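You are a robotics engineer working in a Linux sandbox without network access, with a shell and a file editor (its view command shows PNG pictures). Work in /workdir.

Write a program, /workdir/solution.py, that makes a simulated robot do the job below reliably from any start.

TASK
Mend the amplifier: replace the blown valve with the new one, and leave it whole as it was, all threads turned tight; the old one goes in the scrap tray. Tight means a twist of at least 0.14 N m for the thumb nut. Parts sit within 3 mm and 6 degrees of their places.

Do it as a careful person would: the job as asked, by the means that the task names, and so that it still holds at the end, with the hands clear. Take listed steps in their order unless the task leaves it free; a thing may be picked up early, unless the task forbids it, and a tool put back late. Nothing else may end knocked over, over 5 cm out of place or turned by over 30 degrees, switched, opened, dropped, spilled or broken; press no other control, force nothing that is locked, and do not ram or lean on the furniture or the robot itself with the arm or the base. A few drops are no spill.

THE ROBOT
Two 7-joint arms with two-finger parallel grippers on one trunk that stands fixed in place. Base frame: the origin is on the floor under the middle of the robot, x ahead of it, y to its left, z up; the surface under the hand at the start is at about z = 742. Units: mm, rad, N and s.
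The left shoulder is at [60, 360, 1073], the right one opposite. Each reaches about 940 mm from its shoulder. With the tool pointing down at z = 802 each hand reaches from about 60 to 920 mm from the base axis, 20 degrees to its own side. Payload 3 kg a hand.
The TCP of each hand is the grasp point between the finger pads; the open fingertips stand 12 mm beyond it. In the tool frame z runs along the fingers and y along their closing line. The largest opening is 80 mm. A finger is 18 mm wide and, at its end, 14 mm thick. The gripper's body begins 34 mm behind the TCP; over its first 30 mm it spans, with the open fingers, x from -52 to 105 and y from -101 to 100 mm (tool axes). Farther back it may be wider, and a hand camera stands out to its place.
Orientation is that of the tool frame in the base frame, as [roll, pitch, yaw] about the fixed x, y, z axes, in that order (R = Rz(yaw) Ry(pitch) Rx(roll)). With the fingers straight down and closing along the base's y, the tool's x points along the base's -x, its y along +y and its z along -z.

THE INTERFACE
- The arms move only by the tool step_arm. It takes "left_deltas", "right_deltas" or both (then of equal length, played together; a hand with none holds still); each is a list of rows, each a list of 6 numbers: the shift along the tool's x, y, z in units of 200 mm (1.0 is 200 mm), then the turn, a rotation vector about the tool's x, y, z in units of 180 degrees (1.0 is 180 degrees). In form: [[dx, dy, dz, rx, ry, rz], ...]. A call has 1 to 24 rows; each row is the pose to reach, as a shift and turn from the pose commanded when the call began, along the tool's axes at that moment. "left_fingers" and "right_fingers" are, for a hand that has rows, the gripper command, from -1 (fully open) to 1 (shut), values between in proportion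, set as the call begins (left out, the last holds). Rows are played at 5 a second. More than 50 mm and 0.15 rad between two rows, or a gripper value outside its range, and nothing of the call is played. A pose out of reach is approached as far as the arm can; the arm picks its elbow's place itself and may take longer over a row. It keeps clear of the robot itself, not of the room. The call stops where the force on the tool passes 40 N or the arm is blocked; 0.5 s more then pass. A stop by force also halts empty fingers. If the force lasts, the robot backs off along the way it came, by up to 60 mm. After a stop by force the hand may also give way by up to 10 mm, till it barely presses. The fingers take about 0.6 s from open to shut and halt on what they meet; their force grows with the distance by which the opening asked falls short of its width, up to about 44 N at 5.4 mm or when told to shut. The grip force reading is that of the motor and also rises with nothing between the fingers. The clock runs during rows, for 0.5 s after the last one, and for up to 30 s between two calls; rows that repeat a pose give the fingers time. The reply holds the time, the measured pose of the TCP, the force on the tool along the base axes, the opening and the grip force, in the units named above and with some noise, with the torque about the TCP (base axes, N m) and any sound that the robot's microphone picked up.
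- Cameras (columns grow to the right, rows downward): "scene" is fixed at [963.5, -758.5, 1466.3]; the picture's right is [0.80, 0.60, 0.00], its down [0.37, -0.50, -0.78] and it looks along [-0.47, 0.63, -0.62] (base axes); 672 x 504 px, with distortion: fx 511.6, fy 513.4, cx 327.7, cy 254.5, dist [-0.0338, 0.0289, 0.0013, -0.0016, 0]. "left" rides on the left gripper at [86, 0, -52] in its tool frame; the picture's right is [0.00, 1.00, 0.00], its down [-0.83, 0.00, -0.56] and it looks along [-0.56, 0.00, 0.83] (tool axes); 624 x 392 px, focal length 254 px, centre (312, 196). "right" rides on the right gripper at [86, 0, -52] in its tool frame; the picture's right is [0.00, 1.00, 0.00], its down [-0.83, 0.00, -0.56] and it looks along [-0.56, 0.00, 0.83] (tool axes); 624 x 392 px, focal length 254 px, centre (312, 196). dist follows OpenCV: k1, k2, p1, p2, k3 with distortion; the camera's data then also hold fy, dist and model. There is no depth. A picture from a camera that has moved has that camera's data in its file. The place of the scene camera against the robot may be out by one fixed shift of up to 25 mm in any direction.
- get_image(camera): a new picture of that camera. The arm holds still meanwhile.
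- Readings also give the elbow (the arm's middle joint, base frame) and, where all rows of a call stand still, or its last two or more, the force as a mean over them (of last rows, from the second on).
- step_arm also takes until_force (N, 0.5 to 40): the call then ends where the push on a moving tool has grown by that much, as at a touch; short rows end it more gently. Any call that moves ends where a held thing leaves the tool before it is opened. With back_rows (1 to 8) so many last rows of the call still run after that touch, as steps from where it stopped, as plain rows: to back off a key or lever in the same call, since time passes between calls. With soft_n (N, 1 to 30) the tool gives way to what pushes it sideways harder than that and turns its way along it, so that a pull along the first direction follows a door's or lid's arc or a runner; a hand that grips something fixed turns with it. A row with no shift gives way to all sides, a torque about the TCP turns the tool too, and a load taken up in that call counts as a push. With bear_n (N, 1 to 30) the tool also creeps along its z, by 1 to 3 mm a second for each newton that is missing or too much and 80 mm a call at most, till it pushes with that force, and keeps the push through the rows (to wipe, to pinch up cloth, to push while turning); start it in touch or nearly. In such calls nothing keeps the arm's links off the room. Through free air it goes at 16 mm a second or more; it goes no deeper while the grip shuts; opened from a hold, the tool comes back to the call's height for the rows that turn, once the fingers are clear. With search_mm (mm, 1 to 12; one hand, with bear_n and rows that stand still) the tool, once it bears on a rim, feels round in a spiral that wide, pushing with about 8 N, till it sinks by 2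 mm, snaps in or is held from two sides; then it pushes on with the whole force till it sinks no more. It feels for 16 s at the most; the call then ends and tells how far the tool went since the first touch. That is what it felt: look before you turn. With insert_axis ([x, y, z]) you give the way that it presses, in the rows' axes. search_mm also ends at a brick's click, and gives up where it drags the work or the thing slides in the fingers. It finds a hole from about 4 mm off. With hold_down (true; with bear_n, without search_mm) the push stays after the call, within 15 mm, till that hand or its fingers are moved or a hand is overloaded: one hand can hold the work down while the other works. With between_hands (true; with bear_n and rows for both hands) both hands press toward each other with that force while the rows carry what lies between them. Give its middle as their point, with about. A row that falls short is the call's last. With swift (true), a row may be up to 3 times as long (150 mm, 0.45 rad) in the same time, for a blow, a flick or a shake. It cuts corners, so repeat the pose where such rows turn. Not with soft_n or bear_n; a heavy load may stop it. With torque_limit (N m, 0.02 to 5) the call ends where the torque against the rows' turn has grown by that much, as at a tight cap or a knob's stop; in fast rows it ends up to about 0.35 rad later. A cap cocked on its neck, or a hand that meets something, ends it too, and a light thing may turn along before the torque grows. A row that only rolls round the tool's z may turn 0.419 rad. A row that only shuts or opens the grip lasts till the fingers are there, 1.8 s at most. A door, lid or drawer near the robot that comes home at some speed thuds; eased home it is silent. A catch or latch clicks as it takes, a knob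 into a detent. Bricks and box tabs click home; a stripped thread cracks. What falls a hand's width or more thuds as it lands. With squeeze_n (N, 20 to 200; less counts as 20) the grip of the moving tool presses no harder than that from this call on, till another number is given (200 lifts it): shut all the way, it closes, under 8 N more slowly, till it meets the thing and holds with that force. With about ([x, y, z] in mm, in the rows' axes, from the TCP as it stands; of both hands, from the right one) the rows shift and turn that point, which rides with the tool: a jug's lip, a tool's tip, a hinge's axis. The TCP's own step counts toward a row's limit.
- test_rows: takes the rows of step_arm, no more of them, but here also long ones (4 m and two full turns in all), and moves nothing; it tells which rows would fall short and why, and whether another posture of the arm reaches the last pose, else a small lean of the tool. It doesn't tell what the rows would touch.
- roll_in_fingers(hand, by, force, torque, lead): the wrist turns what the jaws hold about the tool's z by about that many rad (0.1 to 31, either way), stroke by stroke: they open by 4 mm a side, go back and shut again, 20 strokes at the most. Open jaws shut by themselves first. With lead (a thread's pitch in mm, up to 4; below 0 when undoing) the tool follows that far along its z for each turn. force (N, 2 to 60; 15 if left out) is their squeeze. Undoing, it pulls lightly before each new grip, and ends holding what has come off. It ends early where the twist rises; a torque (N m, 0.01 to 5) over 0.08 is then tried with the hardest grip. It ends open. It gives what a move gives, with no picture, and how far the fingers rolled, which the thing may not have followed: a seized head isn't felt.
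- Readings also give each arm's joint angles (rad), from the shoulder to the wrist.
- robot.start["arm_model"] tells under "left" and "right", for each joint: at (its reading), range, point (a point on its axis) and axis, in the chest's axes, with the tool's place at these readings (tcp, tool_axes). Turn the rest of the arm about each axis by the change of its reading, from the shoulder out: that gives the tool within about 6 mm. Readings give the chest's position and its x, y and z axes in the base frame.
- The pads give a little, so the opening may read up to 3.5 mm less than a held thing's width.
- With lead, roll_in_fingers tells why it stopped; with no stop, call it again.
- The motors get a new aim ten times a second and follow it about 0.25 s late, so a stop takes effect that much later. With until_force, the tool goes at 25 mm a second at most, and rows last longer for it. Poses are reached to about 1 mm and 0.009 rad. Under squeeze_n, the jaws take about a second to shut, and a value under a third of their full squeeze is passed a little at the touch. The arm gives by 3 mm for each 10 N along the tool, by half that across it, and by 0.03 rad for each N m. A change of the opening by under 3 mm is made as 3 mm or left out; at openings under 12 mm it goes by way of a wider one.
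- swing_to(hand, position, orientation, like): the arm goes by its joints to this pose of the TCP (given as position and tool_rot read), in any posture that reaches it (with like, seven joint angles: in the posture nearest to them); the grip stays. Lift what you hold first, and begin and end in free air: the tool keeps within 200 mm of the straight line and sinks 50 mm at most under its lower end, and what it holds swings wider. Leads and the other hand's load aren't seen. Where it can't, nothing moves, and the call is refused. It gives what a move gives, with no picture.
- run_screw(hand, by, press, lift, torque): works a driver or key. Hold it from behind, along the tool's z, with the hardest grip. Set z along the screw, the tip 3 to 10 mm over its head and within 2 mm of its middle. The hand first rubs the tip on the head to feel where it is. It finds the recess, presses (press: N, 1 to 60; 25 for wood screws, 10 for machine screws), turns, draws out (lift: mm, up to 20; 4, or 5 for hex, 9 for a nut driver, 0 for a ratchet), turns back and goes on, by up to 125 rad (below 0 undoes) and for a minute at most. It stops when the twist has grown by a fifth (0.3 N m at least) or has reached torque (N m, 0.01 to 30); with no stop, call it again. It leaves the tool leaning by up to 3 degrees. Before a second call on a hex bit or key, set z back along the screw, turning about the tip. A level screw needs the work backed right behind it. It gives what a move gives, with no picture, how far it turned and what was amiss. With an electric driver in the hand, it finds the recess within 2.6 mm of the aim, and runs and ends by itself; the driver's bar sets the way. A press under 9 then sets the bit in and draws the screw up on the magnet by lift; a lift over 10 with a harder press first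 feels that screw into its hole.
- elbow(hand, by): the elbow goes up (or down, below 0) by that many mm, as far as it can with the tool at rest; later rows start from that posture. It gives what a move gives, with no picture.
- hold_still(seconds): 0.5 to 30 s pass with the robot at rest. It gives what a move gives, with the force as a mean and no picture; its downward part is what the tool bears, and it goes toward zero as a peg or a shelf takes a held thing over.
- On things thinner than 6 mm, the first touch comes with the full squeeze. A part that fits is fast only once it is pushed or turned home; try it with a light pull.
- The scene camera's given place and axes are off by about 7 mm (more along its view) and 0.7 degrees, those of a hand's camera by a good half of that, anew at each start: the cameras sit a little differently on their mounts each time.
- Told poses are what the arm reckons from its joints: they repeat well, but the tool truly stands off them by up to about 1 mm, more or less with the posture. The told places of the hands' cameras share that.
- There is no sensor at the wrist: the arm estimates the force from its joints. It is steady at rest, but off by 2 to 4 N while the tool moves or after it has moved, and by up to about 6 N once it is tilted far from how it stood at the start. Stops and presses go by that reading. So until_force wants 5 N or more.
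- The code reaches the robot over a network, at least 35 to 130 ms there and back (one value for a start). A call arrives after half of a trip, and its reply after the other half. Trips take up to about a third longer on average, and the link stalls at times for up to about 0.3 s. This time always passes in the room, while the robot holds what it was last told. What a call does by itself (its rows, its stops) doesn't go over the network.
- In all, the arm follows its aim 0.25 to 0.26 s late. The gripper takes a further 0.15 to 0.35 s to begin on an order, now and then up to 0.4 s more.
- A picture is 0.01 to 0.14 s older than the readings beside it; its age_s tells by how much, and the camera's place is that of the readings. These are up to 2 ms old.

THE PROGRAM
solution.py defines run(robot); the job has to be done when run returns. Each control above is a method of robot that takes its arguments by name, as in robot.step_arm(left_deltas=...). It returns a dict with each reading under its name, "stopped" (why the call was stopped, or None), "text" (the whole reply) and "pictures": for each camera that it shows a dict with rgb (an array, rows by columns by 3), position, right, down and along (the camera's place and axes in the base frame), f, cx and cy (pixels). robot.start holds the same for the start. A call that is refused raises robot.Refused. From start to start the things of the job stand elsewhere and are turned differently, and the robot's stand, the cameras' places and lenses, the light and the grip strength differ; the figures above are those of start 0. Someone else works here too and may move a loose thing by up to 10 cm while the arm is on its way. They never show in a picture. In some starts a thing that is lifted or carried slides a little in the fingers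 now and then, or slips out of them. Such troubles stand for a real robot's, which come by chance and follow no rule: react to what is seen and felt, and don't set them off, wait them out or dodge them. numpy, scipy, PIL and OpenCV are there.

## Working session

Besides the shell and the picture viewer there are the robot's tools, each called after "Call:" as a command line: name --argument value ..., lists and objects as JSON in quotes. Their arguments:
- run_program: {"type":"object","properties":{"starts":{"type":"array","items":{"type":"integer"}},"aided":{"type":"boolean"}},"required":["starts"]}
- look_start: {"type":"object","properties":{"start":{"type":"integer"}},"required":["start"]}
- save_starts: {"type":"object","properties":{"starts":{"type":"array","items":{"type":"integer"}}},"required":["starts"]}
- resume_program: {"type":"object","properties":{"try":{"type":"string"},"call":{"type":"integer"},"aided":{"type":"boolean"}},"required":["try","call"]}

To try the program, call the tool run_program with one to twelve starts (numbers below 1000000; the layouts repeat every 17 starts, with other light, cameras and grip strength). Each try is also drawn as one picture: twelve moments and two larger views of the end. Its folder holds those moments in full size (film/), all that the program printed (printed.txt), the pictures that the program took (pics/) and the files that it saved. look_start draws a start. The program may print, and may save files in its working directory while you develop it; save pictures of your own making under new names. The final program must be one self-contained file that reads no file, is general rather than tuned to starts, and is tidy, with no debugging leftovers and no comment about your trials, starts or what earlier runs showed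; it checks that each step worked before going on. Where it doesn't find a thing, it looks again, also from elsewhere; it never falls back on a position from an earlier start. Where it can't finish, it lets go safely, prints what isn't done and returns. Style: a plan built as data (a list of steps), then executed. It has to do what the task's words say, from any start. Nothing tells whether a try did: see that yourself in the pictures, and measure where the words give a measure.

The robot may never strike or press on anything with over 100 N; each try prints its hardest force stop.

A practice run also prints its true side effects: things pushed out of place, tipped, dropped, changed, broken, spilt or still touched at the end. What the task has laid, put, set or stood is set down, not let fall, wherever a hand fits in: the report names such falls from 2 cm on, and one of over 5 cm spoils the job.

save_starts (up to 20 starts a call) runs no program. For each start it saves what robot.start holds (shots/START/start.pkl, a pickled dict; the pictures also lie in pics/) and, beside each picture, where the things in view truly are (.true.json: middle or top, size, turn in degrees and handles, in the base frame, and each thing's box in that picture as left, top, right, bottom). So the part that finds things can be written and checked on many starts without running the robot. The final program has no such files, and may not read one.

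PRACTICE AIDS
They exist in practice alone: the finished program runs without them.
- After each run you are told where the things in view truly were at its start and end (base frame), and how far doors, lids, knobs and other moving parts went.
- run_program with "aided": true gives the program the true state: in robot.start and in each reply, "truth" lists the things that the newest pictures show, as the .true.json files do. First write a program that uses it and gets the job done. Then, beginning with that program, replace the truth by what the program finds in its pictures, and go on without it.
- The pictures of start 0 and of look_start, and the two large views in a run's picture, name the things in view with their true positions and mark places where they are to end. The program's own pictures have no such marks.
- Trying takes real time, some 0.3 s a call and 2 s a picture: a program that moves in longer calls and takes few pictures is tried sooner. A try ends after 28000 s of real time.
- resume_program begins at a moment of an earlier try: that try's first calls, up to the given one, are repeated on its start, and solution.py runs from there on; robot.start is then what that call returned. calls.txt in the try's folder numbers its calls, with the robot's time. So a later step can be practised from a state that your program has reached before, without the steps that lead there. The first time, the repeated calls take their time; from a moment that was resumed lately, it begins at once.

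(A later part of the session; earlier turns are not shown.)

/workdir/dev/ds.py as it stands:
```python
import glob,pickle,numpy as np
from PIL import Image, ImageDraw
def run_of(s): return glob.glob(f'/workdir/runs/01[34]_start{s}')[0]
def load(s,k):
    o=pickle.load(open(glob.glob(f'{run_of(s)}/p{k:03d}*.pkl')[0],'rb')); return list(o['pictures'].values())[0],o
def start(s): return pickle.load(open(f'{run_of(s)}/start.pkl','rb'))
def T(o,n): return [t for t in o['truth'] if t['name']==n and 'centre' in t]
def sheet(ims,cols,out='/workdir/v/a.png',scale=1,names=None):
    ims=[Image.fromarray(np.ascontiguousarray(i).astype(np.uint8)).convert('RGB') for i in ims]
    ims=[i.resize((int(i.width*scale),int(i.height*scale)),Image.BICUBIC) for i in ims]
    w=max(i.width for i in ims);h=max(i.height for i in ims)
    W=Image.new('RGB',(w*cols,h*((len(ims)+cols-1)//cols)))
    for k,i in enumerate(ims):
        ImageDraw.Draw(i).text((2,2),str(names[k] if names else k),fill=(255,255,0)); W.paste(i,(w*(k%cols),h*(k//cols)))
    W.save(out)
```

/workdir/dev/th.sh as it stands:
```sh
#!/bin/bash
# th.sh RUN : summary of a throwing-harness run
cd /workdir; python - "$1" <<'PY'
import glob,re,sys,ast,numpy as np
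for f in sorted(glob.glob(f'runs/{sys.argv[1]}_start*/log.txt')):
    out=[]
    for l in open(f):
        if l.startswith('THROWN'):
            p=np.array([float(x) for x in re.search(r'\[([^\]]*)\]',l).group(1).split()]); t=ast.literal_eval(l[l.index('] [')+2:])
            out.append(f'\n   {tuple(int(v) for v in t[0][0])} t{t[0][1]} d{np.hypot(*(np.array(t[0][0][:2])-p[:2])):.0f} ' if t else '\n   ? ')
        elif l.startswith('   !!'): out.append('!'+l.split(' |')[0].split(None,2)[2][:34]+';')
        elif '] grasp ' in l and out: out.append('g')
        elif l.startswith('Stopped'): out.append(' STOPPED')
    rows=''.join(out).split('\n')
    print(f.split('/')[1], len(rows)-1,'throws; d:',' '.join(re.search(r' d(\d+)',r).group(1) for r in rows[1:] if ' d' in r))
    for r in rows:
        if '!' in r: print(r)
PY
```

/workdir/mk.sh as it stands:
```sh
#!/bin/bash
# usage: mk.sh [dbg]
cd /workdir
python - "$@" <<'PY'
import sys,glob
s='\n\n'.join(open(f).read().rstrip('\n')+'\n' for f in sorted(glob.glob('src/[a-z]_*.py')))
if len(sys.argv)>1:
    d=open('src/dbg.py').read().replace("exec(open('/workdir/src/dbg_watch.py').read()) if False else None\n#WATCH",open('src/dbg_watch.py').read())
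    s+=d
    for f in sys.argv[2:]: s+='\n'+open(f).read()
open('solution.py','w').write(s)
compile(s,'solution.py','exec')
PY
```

```bash
cd /workdir && sed 's/@SEED@/3/' dev/h1.py > /tmp/h.py && ./mk.sh dbg /tmp/h.py
```

```text
(no output)
```

Call:
run_program --starts '[0,3,5,8,11,12,13,14,15,16]' --aided true

```text
start 0: the program ran to its end; ended at 1313 s after 776 calls; force stops 0; side effects: none; picture: runs/050_start0/film.png
truly, at the start (base frame, mm): valve amplifier middle [765.0, 165.0, 817.0], turned -59.0 degrees; valve cage middle [798.0, 124.0, 856.0], turned -59.0 degrees; new valve middle [465.0, -335.0, 765.0], turned -154.0 degrees; thumb nut middle [766.0, 177.0, 893.0], turned -59.0 degrees; thumb nut middle [830.0, 71.0, 893.0], turned -59.0 degrees; blown valve middle [798.0, 124.0, 842.0], turned -59.0 degrees; scrap tray top [523.0, -465.0, 754.0], turned 107.0 degrees; finger guard middle [566.0, 229.0, 755.0], turned -90.0 degrees; plywood job board middle [469.0, -378.0, 754.0], turned -94.0 degrees; guard rest middle [567.0, 230.0, 747.0], turned -90.0 degrees; polish bottle middle [370.0, -80.0, 792.0], turned -90.0 degrees; tailpiece middle [457.0, 155.0, 747.0], turned -90.0 degrees; scrap tray middle [523.0, -465.0, 762.0], turned 107.0 degrees; pickup ring middle [447.0, 221.0, 744.0], turned -90.0 degrees; pickup ring middle [447.0, 297.0, 744.0], turned -90.0 degrees; leaflet middle [799.0, -380.0, 873.0], turned -90.0 degrees
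truly, at the end (base frame, mm): valve amplifier middle [772.0, 166.0, 817.0], turned -56.0 degrees; valve cage middle [807.0, 127.0, 856.0], turned -56.0 degrees; new valve middle [465.0, -335.0, 765.0], turned -154.0 degrees; thumb nut middle [772.0, 178.0, 893.0], turned -56.0 degrees; thumb nut middle [746.0, 54.0, 749.0], turned -24.0 degrees; blown valve middle [807.0, 127.0, 842.0], turned -56.0 degrees; scrap tray top [523.0, -465.0, 754.0], turned 107.0 degrees; scrap tray middle [523.0, -465.0, 762.0], turned 107.0 degrees; plywood job board middle [469.0, -378.0, 754.0], turned -94.0 degrees; pickup ring middle [447.0, 297.0, 744.0], turned -90.0 degrees; covered pickup middle [335.0, 221.0, 753.0], turned -90.0 degrees; pickup ring middle [447.0, 221.0, 744.0], turned -90.0 degrees
Stopped

start 3: the program ran to its end; ended at 2264 s after 1341 calls; force stops 0; side effects: gh guard was pushed out of place; cage nut is still touched; picture: runs/050_start3/film.png
truly, at the start (base frame, mm): valve amplifier middle [793.0, 145.0, 817.0], turned -116.0 degrees; valve cage middle [777.0, 95.0, 856.0], turned -116.0 degrees; new valve middle [416.0, -618.0, 762.0], turned -40.0 degrees; thumb nut middle [804.0, 151.0, 893.0], turned -116.0 degrees; thumb nut middle [751.0, 39.0, 893.0], turned -116.0 degrees; blown valve middle [777.0, 95.0, 842.0], turned -116.0 degrees; scrap tray top [461.0, -254.0, 754.0], turned -2.0 degrees; scrap tray middle [461.0, -254.0, 762.0], turned -2.0 degrees; leaflet middle [799.0, -380.0, 873.0], turned -90.0 degrees; plywood job board middle [422.0, -378.0, 754.0], turned -90.0 degrees; finger guard middle [566.0, 228.0, 755.0], turned -90.0 degrees; guard rest middle [567.0, 230.0, 747.0], turned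 -90.0 degrees; polish bottle middle [370.0, -80.0, 792.0], turned -90.0 degrees; pickup ring middle [447.0, 221.0, 744.0], turned -90.0 degrees; pickup ring middle [447.0, 297.0, 744.0], turned -90.0 degrees; tailpiece middle [457.0, 155.0, 747.0], turned -90.0 degrees
truly, at the end (base frame, mm): valve amplifier middle [793.0, 145.0, 817.0], turned -116.0 degrees; valve cage middle [777.0, 95.0, 856.0], turned -116.0 degrees; new valve middle [416.0, -618.0, 762.0], turned -40.0 degrees; thumb nut middle [581.0, 171.0, 777.0], turned 100.0 degrees; thumb nut middle [750.0, 39.0, 893.0], turned -116.0 degrees; blown valve middle [777.0, 95.0, 842.0], turned -116.0 degrees; scrap tray top [461.0, -254.0, 754.0], turned -2.0 degrees; finger guard middle [594.0, 239.0, 750.0], turned -127.0 degrees; guard rest middle [564.0, 232.0, 747.0], turned -92.0 degrees; tailpiece middle [457.0, 155.0, 747.0], turned -90.0 degrees; pickup ring middle [447.0, 221.0, 744.0], turned -90.0 degrees; pickup ring middle [447.0, 297.0, 744.0], turned -90.0 degrees; orange duster middle [520.0, -17.0, 760.0], its own corners [[569.0, 15.0, 741.0], [595.0, -58.0, 742.0], [472.0, 13.0, 769.0], [455.0, 54.0, 741.0]], 19% lying open; bridge middle [335.0, 160.0, 746.0], turned -90.0 degrees; covered pickup middle [335.0, 221.0, 753.0], turned -90.0 degrees; pick tin middle [378.0, -5.0, 770.0], turned -90.0 degrees

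start 5: the program ran to its end; ended at 1219 s after 765 calls; force stops 0; side effects: none; picture: runs/050_start5/film.png
truly, at the start (base frame, mm): valve amplifier middle [747.0, 50.0, 817.0], turned -111.0 degrees; valve cage middle [735.0, -1.0, 856.0], turned -111.0 degrees; new valve middle [627.0, -413.0, 758.0], turned -179.0 degrees; thumb nut middle [758.0, 57.0, 893.0], turned -111.0 degrees; thumb nut middle [712.0, -58.0, 893.0], turned -111.0 degrees; blown valve middle [735.0, -1.0, 842.0], turned -111.0 degrees; scrap tray top [376.0, -387.0, 754.0], turned 40.0 degrees; plywood job board middle [455.0, -382.0, 754.0], turned -99.0 degrees; scrap tray middle [376.0, -387.0, 762.0], turned 40.0 degrees; tailpiece middle [457.0, 155.0, 747.0], turned -90.0 degrees; polish bottle middle [370.0, -80.0, 792.0], turned -90.0 degrees; finger guard middle [566.0, 229.0, 755.0], turned -90.0 degrees; leaflet middle [799.0, -380.0, 873.0], turned -90.0 degrees; pickup ring middle [447.0, 221.0, 744.0], turned -90.0 degrees; guard rest middle [567.0, 230.0, 747.0], turned -90.0 degrees; orange duster middle [520.0, -18.0, 762.0], its own corners [[569.0, 14.0, 741.0], [595.0, -58.0, 743.0], [475.0, 12.0, 771.0], [455.0, 55.0, 741.0]], 20% lying open
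truly, at the end (base frame, mm): valve amplifier middle [745.0, 50.0, 817.0], turned -112.0 degrees; valve cage middle [732.0, 0.0, 856.0], turned -112.0 degrees; new valve middle [627.0, -413.0, 758.0], turned -179.0 degrees; thumb nut middle [755.0, 57.0, 893.0], turned -112.0 degrees; thumb nut middle [704.0, 144.0, 746.0], turned -79.0 degrees; blown valve middle [732.0, 0.0, 842.0], turned -112.0 degrees; scrap tray top [376.0, -387.0, 754.0], turned 40.0 degrees; scrap tray middle [376.0, -387.0, 762.0], turned 40.0 degrees; plywood job board middle [455.0, -382.0, 754.0], turned -99.0 degrees; pickup ring middle [447.0, 297.0, 744.0], turned -90.0 degrees; covered pickup middle [335.0, 221.0, 753.0], turned -90.0 degrees; pickup ring middle [447.0, 221.0, 744.0], turned -90.0 degrees
Stopped

start 8: the program ran to its end; ended at 1698 s after 1013 calls; force stops 0; side effects: none; picture: runs/050_start8/film.png
truly, at the start (base frame, mm): valve amplifier middle [779.0, 173.0, 817.0], turned -63.0 degrees; valve cage middle [809.0, 130.0, 856.0], turned -63.0 degrees; new valve middle [489.0, -305.0, 765.0], turned -145.0 degrees; thumb nut middle [781.0, 185.0, 893.0], turned -63.0 degrees; thumb nut middle [838.0, 75.0, 893.0], turned -63.0 degrees; blown valve middle [809.0, 130.0, 842.0], turned -63.0 degrees; scrap tray top [574.0, -144.0, 751.0], turned -95.0 degrees; leaflet middle [799.0, -280.0, 873.0], turned -90.0 degrees; finger guard middle [566.0, 328.0, 755.0], turned -90.0 degrees; guard rest middle [567.0, 330.0, 747.0], turned -90.0 degrees; scrap tray middle [575.0, -144.0, 759.0], turned -95.0 degrees; pickup ring middle [447.0, 321.0, 744.0], turned -90.0 degrees; tailpiece middle [457.0, 255.0, 747.0], turned -90.0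 degrees; pickup ring middle [447.0, 397.0, 744.0], turned -90.0 degrees; plywood job board middle [433.0, -284.0, 754.0], turned -93.0 degrees; orange duster middle [520.0, 82.0, 762.0], its own corners [[569.0, 114.0, 741.0], [595.0, 42.0, 743.0], [475.0, 112.0, 771.0], [455.0, 155.0, 741.0]], 20% lying open
truly, at the end (base frame, mm): valve amplifier middle [779.0, 173.0, 817.0], turned -63.0 degrees; valve cage middle [809.0, 129.0, 856.0], turned -63.0 degrees; new valve middle [489.0, -305.0, 765.0], turned -145.0 degrees; thumb nut middle [781.0, 185.0, 893.0], turned -63.0 degrees; thumb nut middle [848.0, -3.0, 746.0], turned -162.0 degrees; blown valve middle [809.0, 129.0, 842.0], turned -63.0 degrees; scrap tray top [574.0, -144.0, 751.0], turned -95.0 degrees; pickup ring middle [447.0, 397.0, 744.0], turned -90.0 degrees; covered pickup middle [335.0, 321.0, 753.0], turned -90.0 degrees; pickup ring middle [447.0, 321.0, 744.0], turned -90.0 degrees; plywood job board middle [433.0, -284.0, 754.0], turned -93.0 degrees; maple caddy middle [435.0, -658.0, 753.0], turned -90.0 degrees; bridge middle [335.0, 260.0, 746.0], turned -90.0 degrees; finger guard middle [566.0, 328.0, 755.0], turned -90.0 degrees; tailpiece middle [457.0, 255.0, 747.0], turned -90.0 degrees; guard rest middle [567.0, 330.0, 747.0], turned -90.0 degrees
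Stopped

start 11: the program ran to its end; ended at 1482 s after 937 calls; force stops 0; side effects: none; picture: runs/050_start11/film.png
truly, at the start (base frame, mm): valve amplifier middle [718.0, -27.0, 817.0], turned -104.0 degrees; valve cage middle [713.0, -79.0, 856.0], turned -104.0 degrees; new valve middle [474.0, -418.0, 765.0], turned 144.0 degrees; thumb nut middle [727.0, -19.0, 893.0], turned -104.0 degrees; thumb nut middle [698.0, -140.0, 893.0], turned -104.0 degrees; blown valve middle [713.0, -79.0, 842.0], turned -104.0 degrees; scrap tray top [378.0, -432.0, 754.0], turned -105.0 degrees; scrap tray middle [378.0, -432.0, 762.0], turned -105.0 degrees; polish bottle middle [370.0, -180.0, 792.0], turned -90.0 degrees; fret oil bottle middle [301.0, -180.0, 783.0], turned -90.0 degrees; plywood job board middle [422.0, -476.0, 754.0], turned -95.0 degrees; pick tin middle [378.0, -105.0, 770.0], turned -90.0 degrees; wax jar middle [301.0, -105.0, 765.0], turned -90.0 degrees; orange duster middle [520.0, -118.0, 762.0], its own corners [[569.0, -86.0, 741.0], [595.0, -158.0, 743.0], [475.0, -88.0, 771.0], [455.0, -45.0, 741.0]], 20% lying open
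truly, at the end (base frame, mm): valve amplifier middle [718.0, -27.0, 817.0], turned -104.0 degrees; valve cage middle [712.0, -79.0, 856.0], turned -104.0 degrees; new valve middle [474.0, -418.0, 765.0], turned 144.0 degrees; thumb nut middle [584.0, -64.0, 746.0], turned 78.0 degrees; thumb nut middle [698.0, -140.0, 893.0], turned -104.0 degrees; blown valve middle [712.0, -79.0, 842.0], turned -104.0 degrees; scrap tray top [378.0, -432.0, 754.0], turned -105.0 degrees; scrap tray middle [378.0, -432.0, 762.0], turned -105.0 degrees; plywood job board middle [422.0, -476.0, 754.0], turned -95.0 degrees; polish bottle middle [370.0, -180.0, 792.0], turned -90.0 degrees; fret oil bottle middle [301.0, -180.0, 783.0], turned -90.0 degrees
Stopped

start 12: the program ran to its end; ended at 1629 s after 988 calls; force stops 0; side effects: none; picture: runs/050_start12/film.png
truly, at the start (base frame, mm): valve amplifier middle [716.0, -4.0, 817.0], turned -87.0 degrees; valve cage middle [725.0, -55.0, 856.0], turned -87.0 degrees; new valve middle [362.0, -706.0, 765.0], turned -126.0 degrees; thumb nut middle [722.0, 7.0, 893.0], turned -87.0 degrees; thumb nut middle [728.0, -117.0, 893.0], turned -87.0 degrees; blown valve middle [725.0, -55.0, 842.0], turned -87.0 degrees; scrap tray top [571.0, -536.0, 753.0], turned 14.0 degrees; plywood job board middle [451.0, -489.0, 754.0], turned -88.0 degrees; scrap tray middle [572.0, -536.0, 761.0], turned 14.0 degrees; finger guard middle [566.0, 128.0, 755.0], turned -90.0 degrees; leaflet middle [799.0, -480.0, 873.0], turned -90.0 degrees; guard rest middle [567.0, 130.0, 747.0], turned -90.0 degrees
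truly, at the end (base frame, mm): valve amplifier middle [722.0, -5.0, 817.0], turned -84.0 degrees; valve cage middle [734.0, -56.0, 856.0], turned -84.0 degrees; new valve middle [362.0, -706.0, 765.0], turned -126.0 degrees; thumb nut middle [644.0, -102.0, 750.0], turned -165.0 degrees; thumb nut middle [740.0, -117.0, 893.0], turned -84.0 degrees; blown valve middle [734.0, -56.0, 842.0], turned -84.0 degrees; scrap tray top [571.0, -536.0, 753.0], turned 14.0 degrees; plywood job board middle [451.0, -489.0, 754.0], turned -88.0 degrees; scrap tray middle [572.0, -536.0, 761.0], turned 14.0 degrees; polish bottle middle [370.0, -180.0, 792.0], turned -90.0 degrees; fret oil bottle middle [301.0, -180.0, 783.0], turned -90.0 degrees
Stopped

start 13: the program ran to its end; ended at 1787 s after 1098 calls; force stops 0; side effects: cage nut is still touched; picture: runs/050_start13/film.png
truly, at the start (base frame, mm): valve amplifier middle [770.0, -71.0, 817.0], turned -130.0 degrees; valve cage middle [742.0, -115.0, 856.0], turned -130.0 degrees; new valve middle [558.0, -619.0, 765.0], turned 179.0 degrees; thumb nut middle [782.0, -68.0, 893.0], turned -130.0 degrees; thumb nut middle [702.0, -163.0, 893.0], turned -130.0 degrees; blown valve middle [742.0, -115.0, 842.0], turned -130.0 degrees; scrap tray top [407.0, -638.0, 754.0], turned -33.0 degrees; polish bottle middle [370.0, -280.0, 792.0], turned -90.0 degrees; fret oil bottle middle [301.0, -280.0, 783.0], turned -90.0 degrees; pick tin middle [378.0, -205.0, 770.0], turned -90.0 degrees; wax jar middle [301.0, -205.0, 765.0], turned -90.0 degrees; orange duster middle [520.0, -218.0, 762.0], its own corners [[569.0, -186.0, 741.0], [595.0, -258.0, 743.0], [475.0, -188.0, 771.0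], [455.0, -145.0, 741.0]], 20% lying open; plywood job board middle [497.0, -583.0, 754.0], turned -86.0 degrees
truly, at the end (base frame, mm): valve amplifier middle [770.0, -71.0, 817.0], turned -130.0 degrees; valve cage middle [742.0, -115.0, 856.0], turned -130.0 degrees; new valve middle [558.0, -619.0, 765.0], turned 179.0 degrees; thumb nut middle [585.0, -83.0, 777.0], turned 158.0 degrees; thumb nut middle [702.0, -163.0, 893.0], turned -130.0 degrees; blown valve middle [742.0, -115.0, 842.0], turned -130.0 degrees; scrap tray top [407.0, -638.0, 754.0], turned -33.0 degrees; finger guard middle [566.0, 29.0, 755.0], turned -90.0 degrees; guard rest middle [567.0, 30.0, 747.0], turned -90.0 degrees; tailpiece middle [457.0, -45.0, 747.0], turned -90.0 degrees; orange duster middle [523.0, -216.0, 758.0], its own corners [[596.0, -163.0, 742.0], [597.0, -256.0, 741.0], [479.0, -188.0, 767.0], [456.0, -147.0, 741.0]], 20% lying open; pickup ring middle [447.0, 21.0, 744.0], turned -90.0 degrees; pickup ring middle [447.0, 97.0, 744.0], turned -90.0 degrees; pick tin middle [378.0, -205.0, 770.0], turned -90.0 degrees; bridge middle [335.0, -40.0, 746.0], turned -90.0 degrees; covered pickup middle [335.0, 21.0, 753.0], turned -90.0 degrees

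start 14: the program ran to its end; ended at 1185 s after 726 calls; force stops 0; side effects: none; picture: runs/050_start14/film.png
truly, at the start (base frame, mm): valve amplifier middle [747.0, -21.0, 817.0], turned -94.0 degrees; valve cage middle [750.0, -73.0, 856.0], turned -94.0 degrees; new valve middle [371.0, -578.0, 765.0], turned -114.0 degrees; thumb nut middle [755.0, -11.0, 893.0], turned -94.0 degrees; thumb nut middle [746.0, -135.0, 893.0], turned -94.0 degrees; blown valve middle [750.0, -73.0, 842.0], turned -94.0 degrees; scrap tray top [542.0, -398.0, 754.0], turned 39.0 degrees; polish bottle middle [420.0, -230.0, 792.0], turned -90.0 degrees; fret oil bottle middle [351.0, -230.0, 783.0], turned -90.0 degrees; pick tin middle [428.0, -155.0, 770.0], turned -90.0 degrees; finger guard middle [616.0, 78.0, 755.0], turned -90.0 degrees; wax jar middle [351.0, -155.0, 765.0], turned -90.0 degrees; guard rest middle [617.0, 80.0, 747.0], turned -90.0 degrees; pickup ring middle [497.0, 71.0, 744.0], turned -90.0 degrees; orange duster middle [570.0, -168.0, 762.0], its own corners [[619.0, -136.0, 741.0], [645.0, -208.0, 743.0], [525.0, -138.0, 771.0], [505.0, -95.0, 741.0]], 20% lying open; pickup ring middle [497.0, 147.0, 744.0], turned -90.0 degrees
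truly, at the end (base frame, mm): valve amplifier middle [747.0, -21.0, 817.0], turned -94.0 degrees; valve cage middle [750.0, -73.0, 856.0], turned -94.0 degrees; new valve middle [371.0, -578.0, 765.0], turned -114.0 degrees; thumb nut middle [683.0, 51.0, 750.0], turned 87.0 degrees; thumb nut middle [746.0, -135.0, 893.0], turned -94.0 degrees; blown valve middle [750.0, -73.0, 842.0], turned -94.0 degrees; scrap tray top [542.0, -398.0, 754.0], turned 39.0 degrees; plywood job board middle [451.0, -526.0, 754.0], turned -90.0 degrees; scrap tray middle [542.0, -398.0, 762.0], turned 39.0 degrees; polish bottle middle [420.0, -230.0, 792.0], turned -90.0 degrees; fret oil bottle middle [351.0, -230.0, 783.0], turned -90.0 degrees
Stopped

start 15: the program ran to its end; ended at 830 s after 550 calls; force stops 0; side effects: none; picture: runs/050_start15/film.png
truly, at the start (base frame, mm): valve amplifier middle [722.0, 250.0, 817.0], turned -87.0 degrees; valve cage middle [732.0, 199.0, 856.0], turned -87.0 degrees; new valve middle [457.0, -120.0, 765.0], turned -53.0 degrees; thumb nut middle [728.0, 261.0, 893.0], turned -87.0 degrees; thumb nut middle [736.0, 137.0, 893.0], turned -87.0 degrees; blown valve middle [732.0, 199.0, 842.0], turned -87.0 degrees; scrap tray top [513.0, -221.0, 754.0], turned -175.0 degrees; leaflet middle [799.0, -180.0, 873.0], turned -90.0 degrees; tailpiece middle [457.0, 355.0, 747.0], turned -90.0 degrees; pick tin middle [378.0, 195.0, 770.0], turned -90.0 degrees; bridge middle [335.0, 360.0, 746.0], turned -90.0 degrees; covered pickup middle [335.0, 421.0, 753.0], turned -90.0 degrees; pickup ring middle [447.0, 421.0, 744.0], turned -90.0 degrees; scrap tray middle [513.0, -221.0, 762.0], turned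 -175.0 degrees; wax jar middle [301.0, 195.0, 765.0], turned -90.0 degrees; polish bottle middle [370.0, 120.0, 792.0], turned -90.0 degrees
truly, at the end (base frame, mm): 
Stopped

start 16: the program ran to its end; ended at 510 s after 324 calls; force stops 0; side effects: none; picture: runs/050_start16/film.png
truly, at the start (base frame, mm): valve amplifier middle [815.0, 308.0, 817.0], turned -44.0 degrees; valve cage middle [858.0, 277.0, 856.0], turned -44.0 degrees; new valve middle [438.0, -82.0, 765.0], turned -119.0 degrees; thumb nut middle [813.0, 320.0, 893.0], turned -44.0 degrees; thumb nut middle [902.0, 235.0, 893.0], turned -44.0 degrees; blown valve middle [858.0, 277.0, 842.0], turned -44.0 degrees; scrap tray top [412.0, -253.0, 754.0], turned 83.0 degrees; leaflet middle [849.0, -230.0, 873.0], turned -90.0 degrees; pickup ring middle [497.0, 447.0, 744.0], turned -90.0 degrees; finger guard middle [616.0, 379.0, 755.0], turned -90.0 degrees; pickup ring middle [497.0, 371.0, 744.0], turned -90.0 degrees; guard rest middle [617.0, 380.0, 747.0], turned -90.0 degrees; plywood job board middle [486.0, -235.0, 754.0], turned -84.0 degrees
truly, at the end (base frame, mm): valve amplifier middle [815.0, 308.0, 817.0], turned -44.0 degrees; valve cage middle [858.0, 278.0, 856.0], turned -44.0 degrees; new valve middle [438.0, -82.0, 765.0], turned -119.0 degrees; thumb nut middle [813.0, 320.0, 893.0], turned -44.0 degrees; thumb nut middle [702.0, 311.0, 746.0], turned 73.0 degrees; blown valve middle [858.0, 278.0, 842.0], turned -44.0 degrees; scrap tray top [412.0, -253.0, 754.0], turned 83.0 degrees; covered pickup middle [385.0, 371.0, 753.0], turned -90.0 degrees; pickup ring middle [497.0, 447.0, 744.0], turned -90.0 degrees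; pickup ring middle [497.0, 371.0, 744.0], turned -90.0 degrees; bridge middle [385.0, 310.0, 746.0], turned -90.0 degrees; maple caddy middle [485.0, -608.0, 753.0], turned -90.0 degrees; scrap tray middle [412.0, -253.0, 762.0], turned 83.0 degrees; tailpiece middle [507.0, 305.0, 747.0], turned -90.0 degrees; finger guard middle [616.0, 379.0, 755.0], turned -90.0 degrees; plywood job board middle [486.0, -235.0, 754.0], turned -84.0 degrees
Stopped
```

```bash
cd /workdir && dev/th.sh 050; for r in 038 039; do echo $r; dev/th.sh $r | grep -c . ; dev/th.sh $r | grep "throws" | awk '{s+=$2} END{print s " throws"}'; dev/th.sh $r | grep -c STOPPED; done
```

```text
050_start0 3 throws; d: 154 193 108
   (837, -65, 746) t0 d193 gg!the left hand missed the thumb nut;g
   (750, 47, 749) t46 d108 !I cannot draw the thumb nut into t;!I cannot draw the thumb nut into t;!the fingers met something on their; STOPPED
050_start11 4 throws; d: 35 76 51 151
   (495, -39, 748) t174 d51 gg!the fingers met something on their;gg
   (583, -73, 747) t176 d151 !I cannot find the thumb nut;!I cannot find the thumb nut;!I cannot find the thumb nut; STOPPED
050_start12 5 throws; d: 39 41 42 45 77
   (591, -13, 750) t90 d41 gggg!the thumb nut slipped out of the r;g
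   (580, 4, 746) t180 d45 gg!the fingers met something on their;g
   (645, -93, 746) t0 d77 !the fingers met something on their;!the fingers met something on their;g!the right hand was stopped in row ; STOPPED
050_start13 9 throws; d: 113 37 64 46 117 20 111 43 28
   (619, -136, 750) t90 d20 ggg!the thumb nut slipped out of the r;gg
   (658, 12, 746) t0 d111 g!the thumb nut slipped out of the r;g
050_start14 3 throws; d: 31 25 116
   (589, -71, 750) t90 d31 ggg!the thumb nut slipped out of the r;g!the thumb nut slipped out of the r;g
   (564, -6, 750) t90 d25 g!the fingers met something on their;g!the right hand missed the thumb nu;gg
   (683, 51, 750) t90 d116 !the fingers met something on their;!the hand has no room beside the th;!the hand has no room beside the th; STOPPED
050_start15 3 throws; d: 10 5 51
!the left hand missed the thumb nut;g
   (693, 10, 751) t150 d51 !the hand has no room beside the th;!the hand has no room beside the th;!the hand has no room beside the th; STOPPED
050_start16 1 throws; d: 74
   (702, 311, 746) t0 d74 !the hand has no room beside the th;!the hand has no room beside the th;!the hand has no room beside the th; STOPPED
050_start3 8 throws; d: 129 10 65 70 37 117 12 96
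   (673, 126, 746) t180 d37 gg!the thumb nut slipped out of the r;gggg!the thumb nut slipped out of the l;g
   (619, 215, 750) t90 d96 g!the fingers met something on their;g!the thumb nut slipped out of the l;gggggg!the thumb nut slipped out of the l;g
050_start5 7 throws; d: 78 161 15 17 46 49 128
   (704, 144, 746) t180 d128 !the hand has no room beside the th;!the hand has no room beside the th;!the hand has no room beside the th; STOPPED
050_start8 6 throws; d: 87 114 54 17 43 179
   (705, 85, 746) t180 d114 ggg!the left hand was stopped in row 1;ggg
   (719, 16, 746) t180 d43 g!the thumb nut slipped out of the r;g
   (848, -3, 746) t180 d179 !the hand has no room beside the th;!the hand has no room beside the th;!the hand has no room beside the th; STOPPED
038
2
1 throws
1
039
19
19 throws
8
```

```bash
cd /workdir; cat dev/n1.py; cat dev/L.py
```

```text
from cov import *
import time
cases=[(1,[700.2,-25.9,746.5],UPSIDE_DOWN,(113,114,115)),(4,[722.6,-59.7,746.5],UPRIGHT,(57,58,59)),(6,[682.4,130.5,746.5],UPRIGHT,(78,79,80)),(7,[699.5,-89,746.5],UPSIDE_DOWN,(41,42,43)),(2,[667,43,746.5],UPRIGHT,(66,67,68)),(9,[626.6,25.7,746.5],UPRIGHT,(31,32,33))]
for s,p,t,ks in cases:
    J=job(39,s); del J.doubts; part=Part(NUT); part.place=Place(p,0,t)
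    views=[]
    for k in ks:
        q,o=pic(39,s,k); h=list(o['pictures'])[0]; g=J.bench.views[-1 if h=='left' else 1]; views.append(View(q,pads_of(39,s,h).fix,g.rgb.mean((0,1))/g.data['rgb'].mean((0,1))))
    print(s,'local',J.amp.local(p), 'amp yaw',math.degrees(J.amp.yaw))
    t0=time.time(); g=sorted(J.grips(part,nut_holds(part.place,0.0),views,lambda *a:True),key=lambda h:h.cost); t1=time.time()
    d=sorted(J.drags(part.place,views,20),key=lambda h:h.cost); t2=time.time()
    print('  grips',len(g),f'{t1-t0:.1f}s drags',len(d),f'{t2-t1:.1f}s')
    for h in g[:2]+d[:2]: print(f'    {h.cost:.1f}',h.arm.name,h.point-p,round(math.degrees(bearing(h.axes[:,1]))-90),h.axes[:,2],h.shift)
import glob,pickle,json,sys,os,re
for f in sorted(glob.glob('/workdir/src/[a-z]_*.py')): exec(compile(open(f).read(),f,'exec'))
from ds import sheet,T
from PIL import Image
np.set_printoptions(precision=2,suppress=True,linewidth=200)
def rd(run,s): return glob.glob(f'/workdir/runs/{int(run):03d}_start{s}')[0]
def pic(run,s,k):
    d=rd(run,s); o=pickle.load(open(f'{d}/m{k:03d}.pkl','rb')); (c,p),=o['pictures'].items()
    fs=sorted((f for f in glob.glob(d+'/pics/*.png') if not os.path.basename(f).startswith('000_')),key=lambda f:int(os.path.basename(f).split('_')[0]))
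    p['rgb']=np.array(Image.open(fs[k-1]).convert('RGB')); assert c in fs[k-1]; return p,o
def npics(run,s): return len(glob.glob(rd(run,s)+'/m*.pkl'))
def show(items,cols=3,scale=.8,gam=.8):
    sheet([255*(pic(*i)[0]['rgb']/255.)**gam for i in items],cols,scale=scale,names=items)
if __name__=='__main__':
    show([tuple(int(x) for x in a.split(':')) for a in sys.argv[3:]],int(sys.argv[1]),float(sys.argv[2]))
def pads_of(run,s,h):
    d=rd(run,s); j=json.load(open(f'{d}/pics/000_{h}.json')); j={k:(np.array(v) if isinstance(v,list) else v) for k,v in j.items()}
    j['rgb']=np.array(Image.open(f'{d}/pics/000_{h}.png').convert('RGB'))
    st=pickle.load(open(d+'/start.pkl','rb')) if os.path.exists(d+'/start.pkl') else __import__('ds').start(s)
    p=np.array(st[h+'_position']); R=Rotation.from_euler('xyz',st[h+'_tool_rot']).as_matrix()
    return __import__('types').SimpleNamespace(fix=fit_pads(dict(j,position=(j['position']-p)@R,right=j['right']@R,down=j['down']@R,along=j['along']@R)))
```

```bash
cd /workdir && for s in 0 12 14; do echo "== $s"; awk '/^THROWN/{n=NR} {l[NR]=$0} END{for(i=n;i<=NR;i++)print l[i]}' runs/050_start$s/log.txt | grep "THROWN\|grasp\|drag\|!!\|fit_loose\|STOP\|follow" | cut -c1-190 | head -26; done
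```

```text
== 0
THROWN from [644.5  25.  925. ] [([750.0, 47.0, 749.0], 46)]
    [450 p54] follow: <[797.2 122.8   0. ] -59.1> cage [([798.0, 124.0, 856.0], -59.0, 0)] nuts [([765.0, 177.0, 893.0], -59.0, 0), ([750.0, 47.0, 749.0], -47.0, 46)] new [([465.0, -335.0, 7
    [472 p60] fit_loose: thumb nut (<[744.2  45.4 746.5] 0.0>, 0.97) floor 740.0 truth [([750.0, 47.0, 749.0], -47.0, 46)]
    [477] drag right at [739.4  44.1 765. ] yaw 15 z-axis [   0.    0. -100.] shift [-33.8  -9.1   0. ] cost 22.2
      dragged r [706.1  35.1 764.8] d[ 0.7 -0.1 -0.1] F[-1.0, -0.4, 0.1] w0.0/34.4 [([750.0, 47.0, 749.0], -48.0, 46)]
    [506 p64] fit_loose: thumb nut (<[744.6  45.3 746.5] 0.0>, 0.98) floor 740.0 truth [([750.0, 47.0, 749.0], -48.0, 46)]
    [510] drag right at [740.5  35.3 767.4] yaw -180 z-axis [ 34.  -0. -94.] shift [ -0. -35.   0.] cost 36.1
      dragged r [740.    0.1 766.4] d[-0.5 -0.2 -0.5] F[-1.6, -0.3, -0.9] w0.0/34.0 [([750.0, 47.0, 749.0], -47.0, 46)]
    [547 p68] fit_loose: thumb nut (<[744.4  45.4 746.5] 0.0>, 0.98) floor 740.0 truth [([750.0, 47.0, 749.0], -47.0, 46)]
    [551] drag right at [737.9  34.1 765. ] yaw 60 z-axis [   0.    0. -100.] shift [-17.5 -30.3   0. ] cost 47.7
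      dragged r [720.2   3.8 758.8] d[ 0.  -0.2  0. ] F[-1.7, 1.0, -0.7] w0.0/34.1 [([747.0, 54.0, 749.0], -32.0, 46)]
    [579 p72] fit_loose: thumb nut (<[741.5  51.3 746.5] 0.0>, 0.96) floor 740.0 truth [([747.0, 54.0, 749.0], -32.0, 46)]
    [580] drag left at [726.   47.4 768. ] yaw -105 z-axis [ 17.  62. -77.] shift [-33.8   9.1   0. ] cost 60.2
      dragged l [692.4  56.8 762.8] d[ 0.3  0.1 -0.1] F[1.1, -0.9, 0.7] w0.0/20.9 [([747.0, 54.0, 749.0], -32.0, 46)]
   !! OutOfReach I cannot draw the thumb nut into the open | take_nut:1598 < <lambda>:2093 < fetch:1336 < regain:2093 < wrapped:2060
    [614 p79] fit_loose: thumb nut (<[741.7  50.5 746.5] 0.0>, 0.97) floor 740.0 truth [([747.0, 54.0, 749.0], -32.0, 46)]
    [617] drag right at [727.6  52.1 766.4] yaw 75 z-axis [  4.  17. -98.] shift [-33.8   9.1   0. ] cost 71.0
      dragged r [693.4  61.9 764.7] d[-0.4  0.8 -0.4] F[-0.8, 0.7, -0.5] w0.0/25.1 [([747.0, 53.0, 749.0], -37.0, 46)]
    [648 p83] fit_loose: thumb nut (<[741.1  50.5 746.5] 0.0>, 0.96) floor 740.0 truth [([747.0, 53.0, 749.0], -37.0, 46)]
    [649] drag left at [720.3  53.9 764.8] yaw -105 z-axis [  4.  17. -98.] shift [-33.8   9.1   0. ] cost 82.8
      dragged l [686.8  63.2 762.1] d[0.3 0.2 0.3] F[2.7, -2.4, 0.5] w0.0/24.2 [([747.0, 53.0, 749.0], -37.0, 46)]
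    [680 p87] fit_loose: thumb nut (<[741.5  50.8 746.5] 0.0>, 0.96) floor 740.0 truth [([747.0, 53.0, 749.0], -37.0, 46)]
    [681] drag left at [739.4  32.8 766.4] yaw -0 z-axis [ 17.  -0. -98.] shift [ -0. -35.   0.] cost 94.3
      dragged l [739.1  19.7 762.7] d[-0.3  0.   1.8] F[-0.5, -3.0, 1.0] w0.0/24.6 [([746.0, 54.0, 749.0], -24.0, 46)]
    [712 p91] fit_loose: thumb nut (<[742.5  48.8 746.5] 0.0>, 0.97) floor 740.0 truth [([746.0, 54.0, 749.0], -24.0, 46)]
    [718] drag left at [740.4  30.8 766.4] yaw -180 z-axis [ 17.  -0. -98.] shift [ -0. -35.   0.] cost 106.1
== 12
THROWN from [583.7 -46.5 925. ] [([645.0, -93.0, 746.0], 0)]
    [784 p104] follow: <[724.7 -55.    0. ] -86.9> cage [([725.0, -55.0, 856.0], -87.0, 0)] nuts [([645.0, -93.0, 746.0], 123.0, 0), ([728.0, -117.0, 893.0], -87.0, 0)] new [([362.0, -706.0,
    [807 p110] fit_loose: thumb nut (<[644.7 -92.4 746.5] 0.0>, 0.99) floor 740.0 truth [([645.0, -93.0, 746.0], 123.0, 0)]
    [808] drag right at [632.2 -95.7 765. ] yaw 15 z-axis [   0.    0. -100.] shift [-33.8  -9.1   0. ] cost 27.6
      dragged r [ 599.  -104.5  762.8] d[0.8 0.4 0.1] F[0.4, 0.8, -2.2] w0.0/29.0 [([640.0, -96.0, 749.0], 117.0, 46)]
    [838 p114] fit_loose: thumb nut (<[636.1 -98.1 746.5] 0.0>, 0.97) floor 740.0 truth [([640.0, -96.0, 749.0], 117.0, 46)]
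    [839] drag right at [ 633.5 -107.7  765. ] yaw -195 z-axis [   0.    0. -100.] shift [ -9.1 -33.8   0. ] cost 34.6
   !! Trouble the fingers met something on their way to the thumb nut | approach:1317 < drag:1326 < drag:2044 < pick:1306 < take_nut:1595 < <lambda>:2093 < fetch:1336
    [855 p118] follow: <[724.6 -55.1   0. ] -86.9> cage [([725.0, -55.0, 856.0], -87.0, 0)] nuts [([640.0, -96.0, 749.0], 117.0, 46), ([728.0, -117.0, 893.0], -87.0, 0)] new [([362.0, -706.0
    [878 p124] fit_loose: thumb nut (<[635.9 -98.2 746.5] 0.0>, 0.98) floor 740.0 truth [([640.0, -96.0, 749.0], 117.0, 46)]
    [879] drag right at [ 633.3 -107.8  765. ] yaw -15 z-axis [   0.    0. -100.] shift [ -9.1 -33.8   0. ] cost 47.6
      dragged r [ 624.9 -141.6  762.5] d[0.7 0.  0.1] F[-0.7, 2.4, -0.5] w0.0/25.0 [([644.0, -97.0, 749.0], 129.0, 46)]
    [913 p128] fit_loose: thumb nut (<[ 641.8 -101.3  746.5] 0.0>, 0.96) floor 740.0 truth [([644.0, -97.0, 749.0], 129.0, 46)]
    [914] drag right at [ 638.2 -104.8  765. ] yaw 45 z-axis [   0.    0. -100.] shift [-24.7 -24.7   0. ] cost 58.9
   !! Trouble the fingers met something on their way to the thumb nut | approach:1317 < drag:1326 < drag:2044 < pick:1306 < take_nut:1595 < <lambda>:2093 < fetch:1336
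    [938 p132] follow: <[732.7 -55.9   0. ] -84.4> cage [([734.0, -56.0, 856.0], -84.0, 0)] nuts [([644.0, -97.0, 749.0], 129.0, 46), ([740.0, -117.0, 893.0], -84.0, 0)] new [([362.0, -706.0
    [941 p133] follow: <[732.8 -55.6   0. ] -84.2> cage [([734.0, -56.0, 856.0], -84.0, 0)] nuts [([644.0, -97.0, 749.0], 129.0, 46), ([740.0, -117.0, 893.0], -84.0, 0)] new [([362.0, -706.0
    [964 p139] fit_loose: thumb nut (<[ 641.7 -101.3  746.5] 0.0>, 0.97) floor 740.0 truth [([644.0, -97.0, 749.0], 129.0, 46)]
    [965] grasp right thumb nut at [ 638.3 -102.2  756.4] yaw -165 z-axis [ 48.  13. -87.] middle [-1.9 -0.  10.3] lean -30 w 22.0 cost (15.91)
      [979] STOP stopped in row 1 (right hand): the held thing left the tool; the commanded pose is now the measured one
   !! Trouble the right hand was stopped in row 1 (right hand): the held thing left the tool; the commanded pose is now the measured one | play:796 < shut:898 < take:906 < grasp:1322 < grasp
== 14
THROWN from [586.8 -13.4 925. ] [([683.0, 51.0, 750.0], 90)]
    [618 p96] follow: <[750.7 -72.    0. ] -94.4> cage [([750.0, -73.0, 856.0], -94.0, 0)] nuts [([683.0, 51.0, 750.0], 87.0, 90), ([746.0, -135.0, 893.0], -94.0, 0)] new [([371.0, -578.0, 7
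    [641 p102] fit_loose: thumb nut (<[683.8  52.2 751. ] -6.0 t90>, 0.90) floor 740.0 truth [([683.0, 51.0, 750.0], 87.0, 90)]
    [644] drag left at [666.6  66.5 777. ] yaw -150 z-axis [ 56.  32. -77.] shift [-17.5  30.3   0. ] cost 41.4
   !! Trouble the fingers met something on their way to the thumb nut | approach:1317 < drag:1326 < drag:2044 < pick:1306 < take_nut:1595 < <lambda>:2093 < fetch:1336
    [663 p106] follow: <[751.  -71.8   0. ] -94.3> cage [([750.0, -73.0, 856.0], -94.0, 0)] nuts [([683.0, 51.0, 750.0], 87.0, 90), ([746.0, -135.0, 893.0], -94.0, 0)] new [([371.0, -578.0, 
    [686 p112] fit_loose: thumb nut (<[685.4  51.1 751. ] 150.0 t90>, 0.89) floor 740.0 truth [([683.0, 51.0, 750.0], 87.0, 90)]
   !! OutOfReach the hand has no room beside the thumb nut | pick:1300 < take_nut:1595 < <lambda>:2093 < fetch:1336 < regain:2093 < wrapped:2060
    [695 p116] follow: <[751.  -71.8   0. ] -94.3> cage [([750.0, -73.0, 856.0], -94.0, 0)] nuts [([683.0, 51.0, 750.0], 87.0, 90), ([746.0, -135.0, 893.0], -94.0, 0)] new [([371.0, -578.0, 
    [718 p122] fit_loose: thumb nut (<[684.6  51.4 751. ] 26.0 t90>, 0.89) floor 740.0 truth [([683.0, 51.0, 750.0], 87.0, 90)]
   !! OutOfReach the hand has no room beside the thumb nut | pick:1300 < take_nut:1595 < <lambda>:2093 < fetch:1336 < regain:2093 < wrapped:2060
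```

```bash
cd /workdir && cat dev/cov.py; grep -h -A1 "\] drag " runs/04[0-9]*/log.txt runs/050*/log.txt | grep -v "^--" | cut -c1-150 | grep -c "drag "; for f in runs/050*/log.txt; do grep -A1 "\] drag " $f | grep -v "^--" | sed "s|^|$(basename $(dirname $f)) |" | cut -c1-165; done | grep -v "start0 \|start12 \|start14 "; grep -n "^NUT\|^Kind\|^def half_sizes" -A3 src/b_see.py | head -40
```

```text
from r1 import *
from multiprocessing import Pool
def job(run,s):
    views,amp,b=survey(run,s)
    st=pickle.load(open(rd(run,s)+'/start.pkl','rb'))
    j=Job.__new__(Job); j.bench,j.amp=b,amp; j.bad_holds=[]; j.bad_spots=[]
    for n in('left','right'):
        a=Arm.__new__(Arm); m=st['arm_model'][n]; a.name=n; a.side=1 if n=='left' else -1
        a.shoulder=np.array(st['chest position'])+np.array(m['point'][1])@np.array(st['chest axes']); a.roll_range=m['range'][6]; setattr(j,n,a)
    j.parts=[Part(CAGE,FITTED,CAGE_BLOCKS),Part(OLD_VALVE,FITTED,VALVE_BLOCKS)]
    j.doubts=lambda *a:0
    return j
def cell(a):
    x,y,tilt=a; rng=np.random.default_rng(int(x*1000+y+1e6))
    p=J.amp([x,y,0]); fl=J.amp.blocks(AMP_BLOCKS+VALVE_BLOCKS+CAGE_BLOCKS[:1])
    f=float(np.max([np.where(b.depth(p)>0,b.point[2],0) for b in fl]+[TABLE]))
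    if f>DECK or any(b.depth(p)>-10 and b.point[2]>f+1 for b in fl) or not J.bench.before_leaflets(level(p,f+10)): return 0.5
    part=Part(NUT); part.place=Place(level(p,f+half_sizes(NUT,tilt)[2]),rng.uniform(0,6.28),tilt)
    for h in nut_holds(part.place,0.0):
        for r in J.rate(part,h,[],lambda *a:True): return 1
    return 0
if __name__=='__main__':
    ims=[]
    for s in sys.argv[2:]:
        J=job(int(sys.argv[1]),int(s))
        xs,ys=np.arange(-220,201,10),np.arange(-160,161,10)
        for tilt in (UPRIGHT,LYING):
            with Pool(os.cpu_count()) as P: r=np.array(P.map(cell,[(x,y,tilt) for y in ys[::-1] for x in xs],16)).reshape(len(ys),-1)
            print(s,tilt,(r==1).sum()/(r!=.5).sum())
            im=np.where(r[...,None]==1,[0,160,0],np.where(r[...,None]==0,[220,0,0],[128,128,128])).astype(np.uint8)
            im=cv2.resize(im,None,fx=10,fy=10,interpolation=cv2.INTER_NEAREST)
            cv2.rectangle(im,(220-192+5,160-70+5),(220+88+5,160+70+5),(255,255,255),1); ims.append(im)
    sheet(ims,4,scale=1)
38
050_start11     [662] drag right at [579.1 -65.8 774. ] yaw -0 z-axis [   0.    0. -100.] shift [ 0. 35.  0.] cost 32.8
050_start11     [673 p104] lower: -6.3 r [579.  -66.  767.7] d[-0.1  0.   0.7] F[1.5, -1.1, 2.7] w0.0/6.6
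050_start15     [346] drag left at [685.5  20.4 767.4] yaw -0 z-axis [ 34.  -0. -94.] shift [ 0. 35.  0.] cost 59.8
050_start15     [355 p51] lower: -0.9 l [685.3  20.1 766.5] d[-0.1 -0.4  0. ] F[-0.6, -0.6, -0.1] w0.0/28.0
050_start15     [378] drag left at [682.2  51.5 768. ] yaw -165 z-axis [ 62.  17. -77.] shift [-9.1 33.8  0. ] cost 69.0
050_start15     [386 p55] lower: -4.4 l [682.1  51.4 763.6] d[-0.  -0.2  0. ] F[-0.3, 0.5, 0.1] w0.0/27.7
050_start15     [480] drag left at [682.2  52.  768. ] yaw -165 z-axis [ 62.  17. -77.] shift [-9.1 33.8  0. ] cost 86.8
050_start15     [488 p79] lower: -4.0 l [682.6  51.8 764. ] d[ 0.2 -0.4  0. ] F[0.7, -1.3, 0.7] w0.0/0.1
050_start15     [513] drag left at [682.2  52.7 768. ] yaw -165 z-axis [ 62.  17. -77.] shift [-9.1 33.8  0. ] cost 105.2
050_start15     [521 p83] lower: -4.1 l [682.2  52.2 763.9] d[-0.2 -0.7  0. ] F[1.4, -0.8, 1.5] w0.0/0.0
050_start3     [1027] drag left at [622.6 204.8 774. ] yaw 15 z-axis [   0.    0. -100.] shift [  9.1 -33.8   0. ] cost 30.5
050_start3     [1038 p143] lower: -1.3 l [622.7 204.8 772.7] d[0.2 0.  0. ] F[-0.9, 1.8, 2.1] w0.0/1.8
050_start8     [220] drag left at [751.1  23.6 765. ] yaw -90 z-axis [   0.    0. -100.] shift [-35.   0.   0.] cost 42.8
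050_start8     [230 p23] lower: -0.3 l [751.8  23.4 764.7] d[ 0.6 -0.3  0. ] F[0.8, -2.3, 1.6] w0.0/15.9
050_start8     [249] drag left at [728.1  32.  766.4] yaw 45 z-axis [-12. -12. -98.] shift [-24.7  24.7   0. ] cost 52.1
050_start8     [259 p27] lower: -0.5 l [728.2  32.  765.9] d[ 0.4 -0.   0. ] F[1.5, -2.2, 4.4] w0.0/16.3
050_start8     [518] drag right at [641.8  97.7 774. ] yaw 60 z-axis [   0.    0. -100.] shift [-30.3  17.5   0. ] cost 30.4
050_start8     [531 p62] lower: -1.1 r [641.7  97.5 772.9] d[-0.1 -0.2  0. ] F[-1.4, -1.2, 0.4] w0.0/0.1
050_start8     [675] drag left at [739.7  -1.5 766.4] yaw -90 z-axis [ -0. -17. -98.] shift [-35.   0.   0.] cost 44.7
050_start8     [683 p81] lower: -0.5 l [740.2  -1.  765.9] d[0.5 0.4 0. ] F[1.1, -2.6, 2.1] w0.0/29.9
129:NUT_HOLE = 8.0, lambda x, y: np.hypot(x, y) > 3.0
130-TRIANGLE = 11.0, lambda x, y: (y > -3.67) & (np.abs(x) < (7.33 - y) / 2)
131-
132-
--
163:Kind = namedtuple("Kind", "name material half room shape stances")
164:NUT = Kind("thumb nut", "brass", (11, 11, 6.5), 17, nut_shape, [(UPRIGHT, 0), (LYING, 360)])
165-NEW_VALVE = Kind("new valve", "dark", (16, 16, 44.5), 45, valve_shape, [(LYING, 360)])
166-OLD_VALVE = Kind("blown valve", "burnt", (16, 16, 44.5), 45, blown_shape, [(LYING, 360), (UPRIGHT, 0)])
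167-CAGE = Kind("cage", "steel", (23, 73, 48), 28, cage_shape, [(UPRIGHT, 180), (LYING, 360)])
--
171:def half_sizes(kind, tilt):
172-    return np.array(kind.half[::-1] if abs(tilt - LYING) < 0.7 else kind.half)
173-
174-
```

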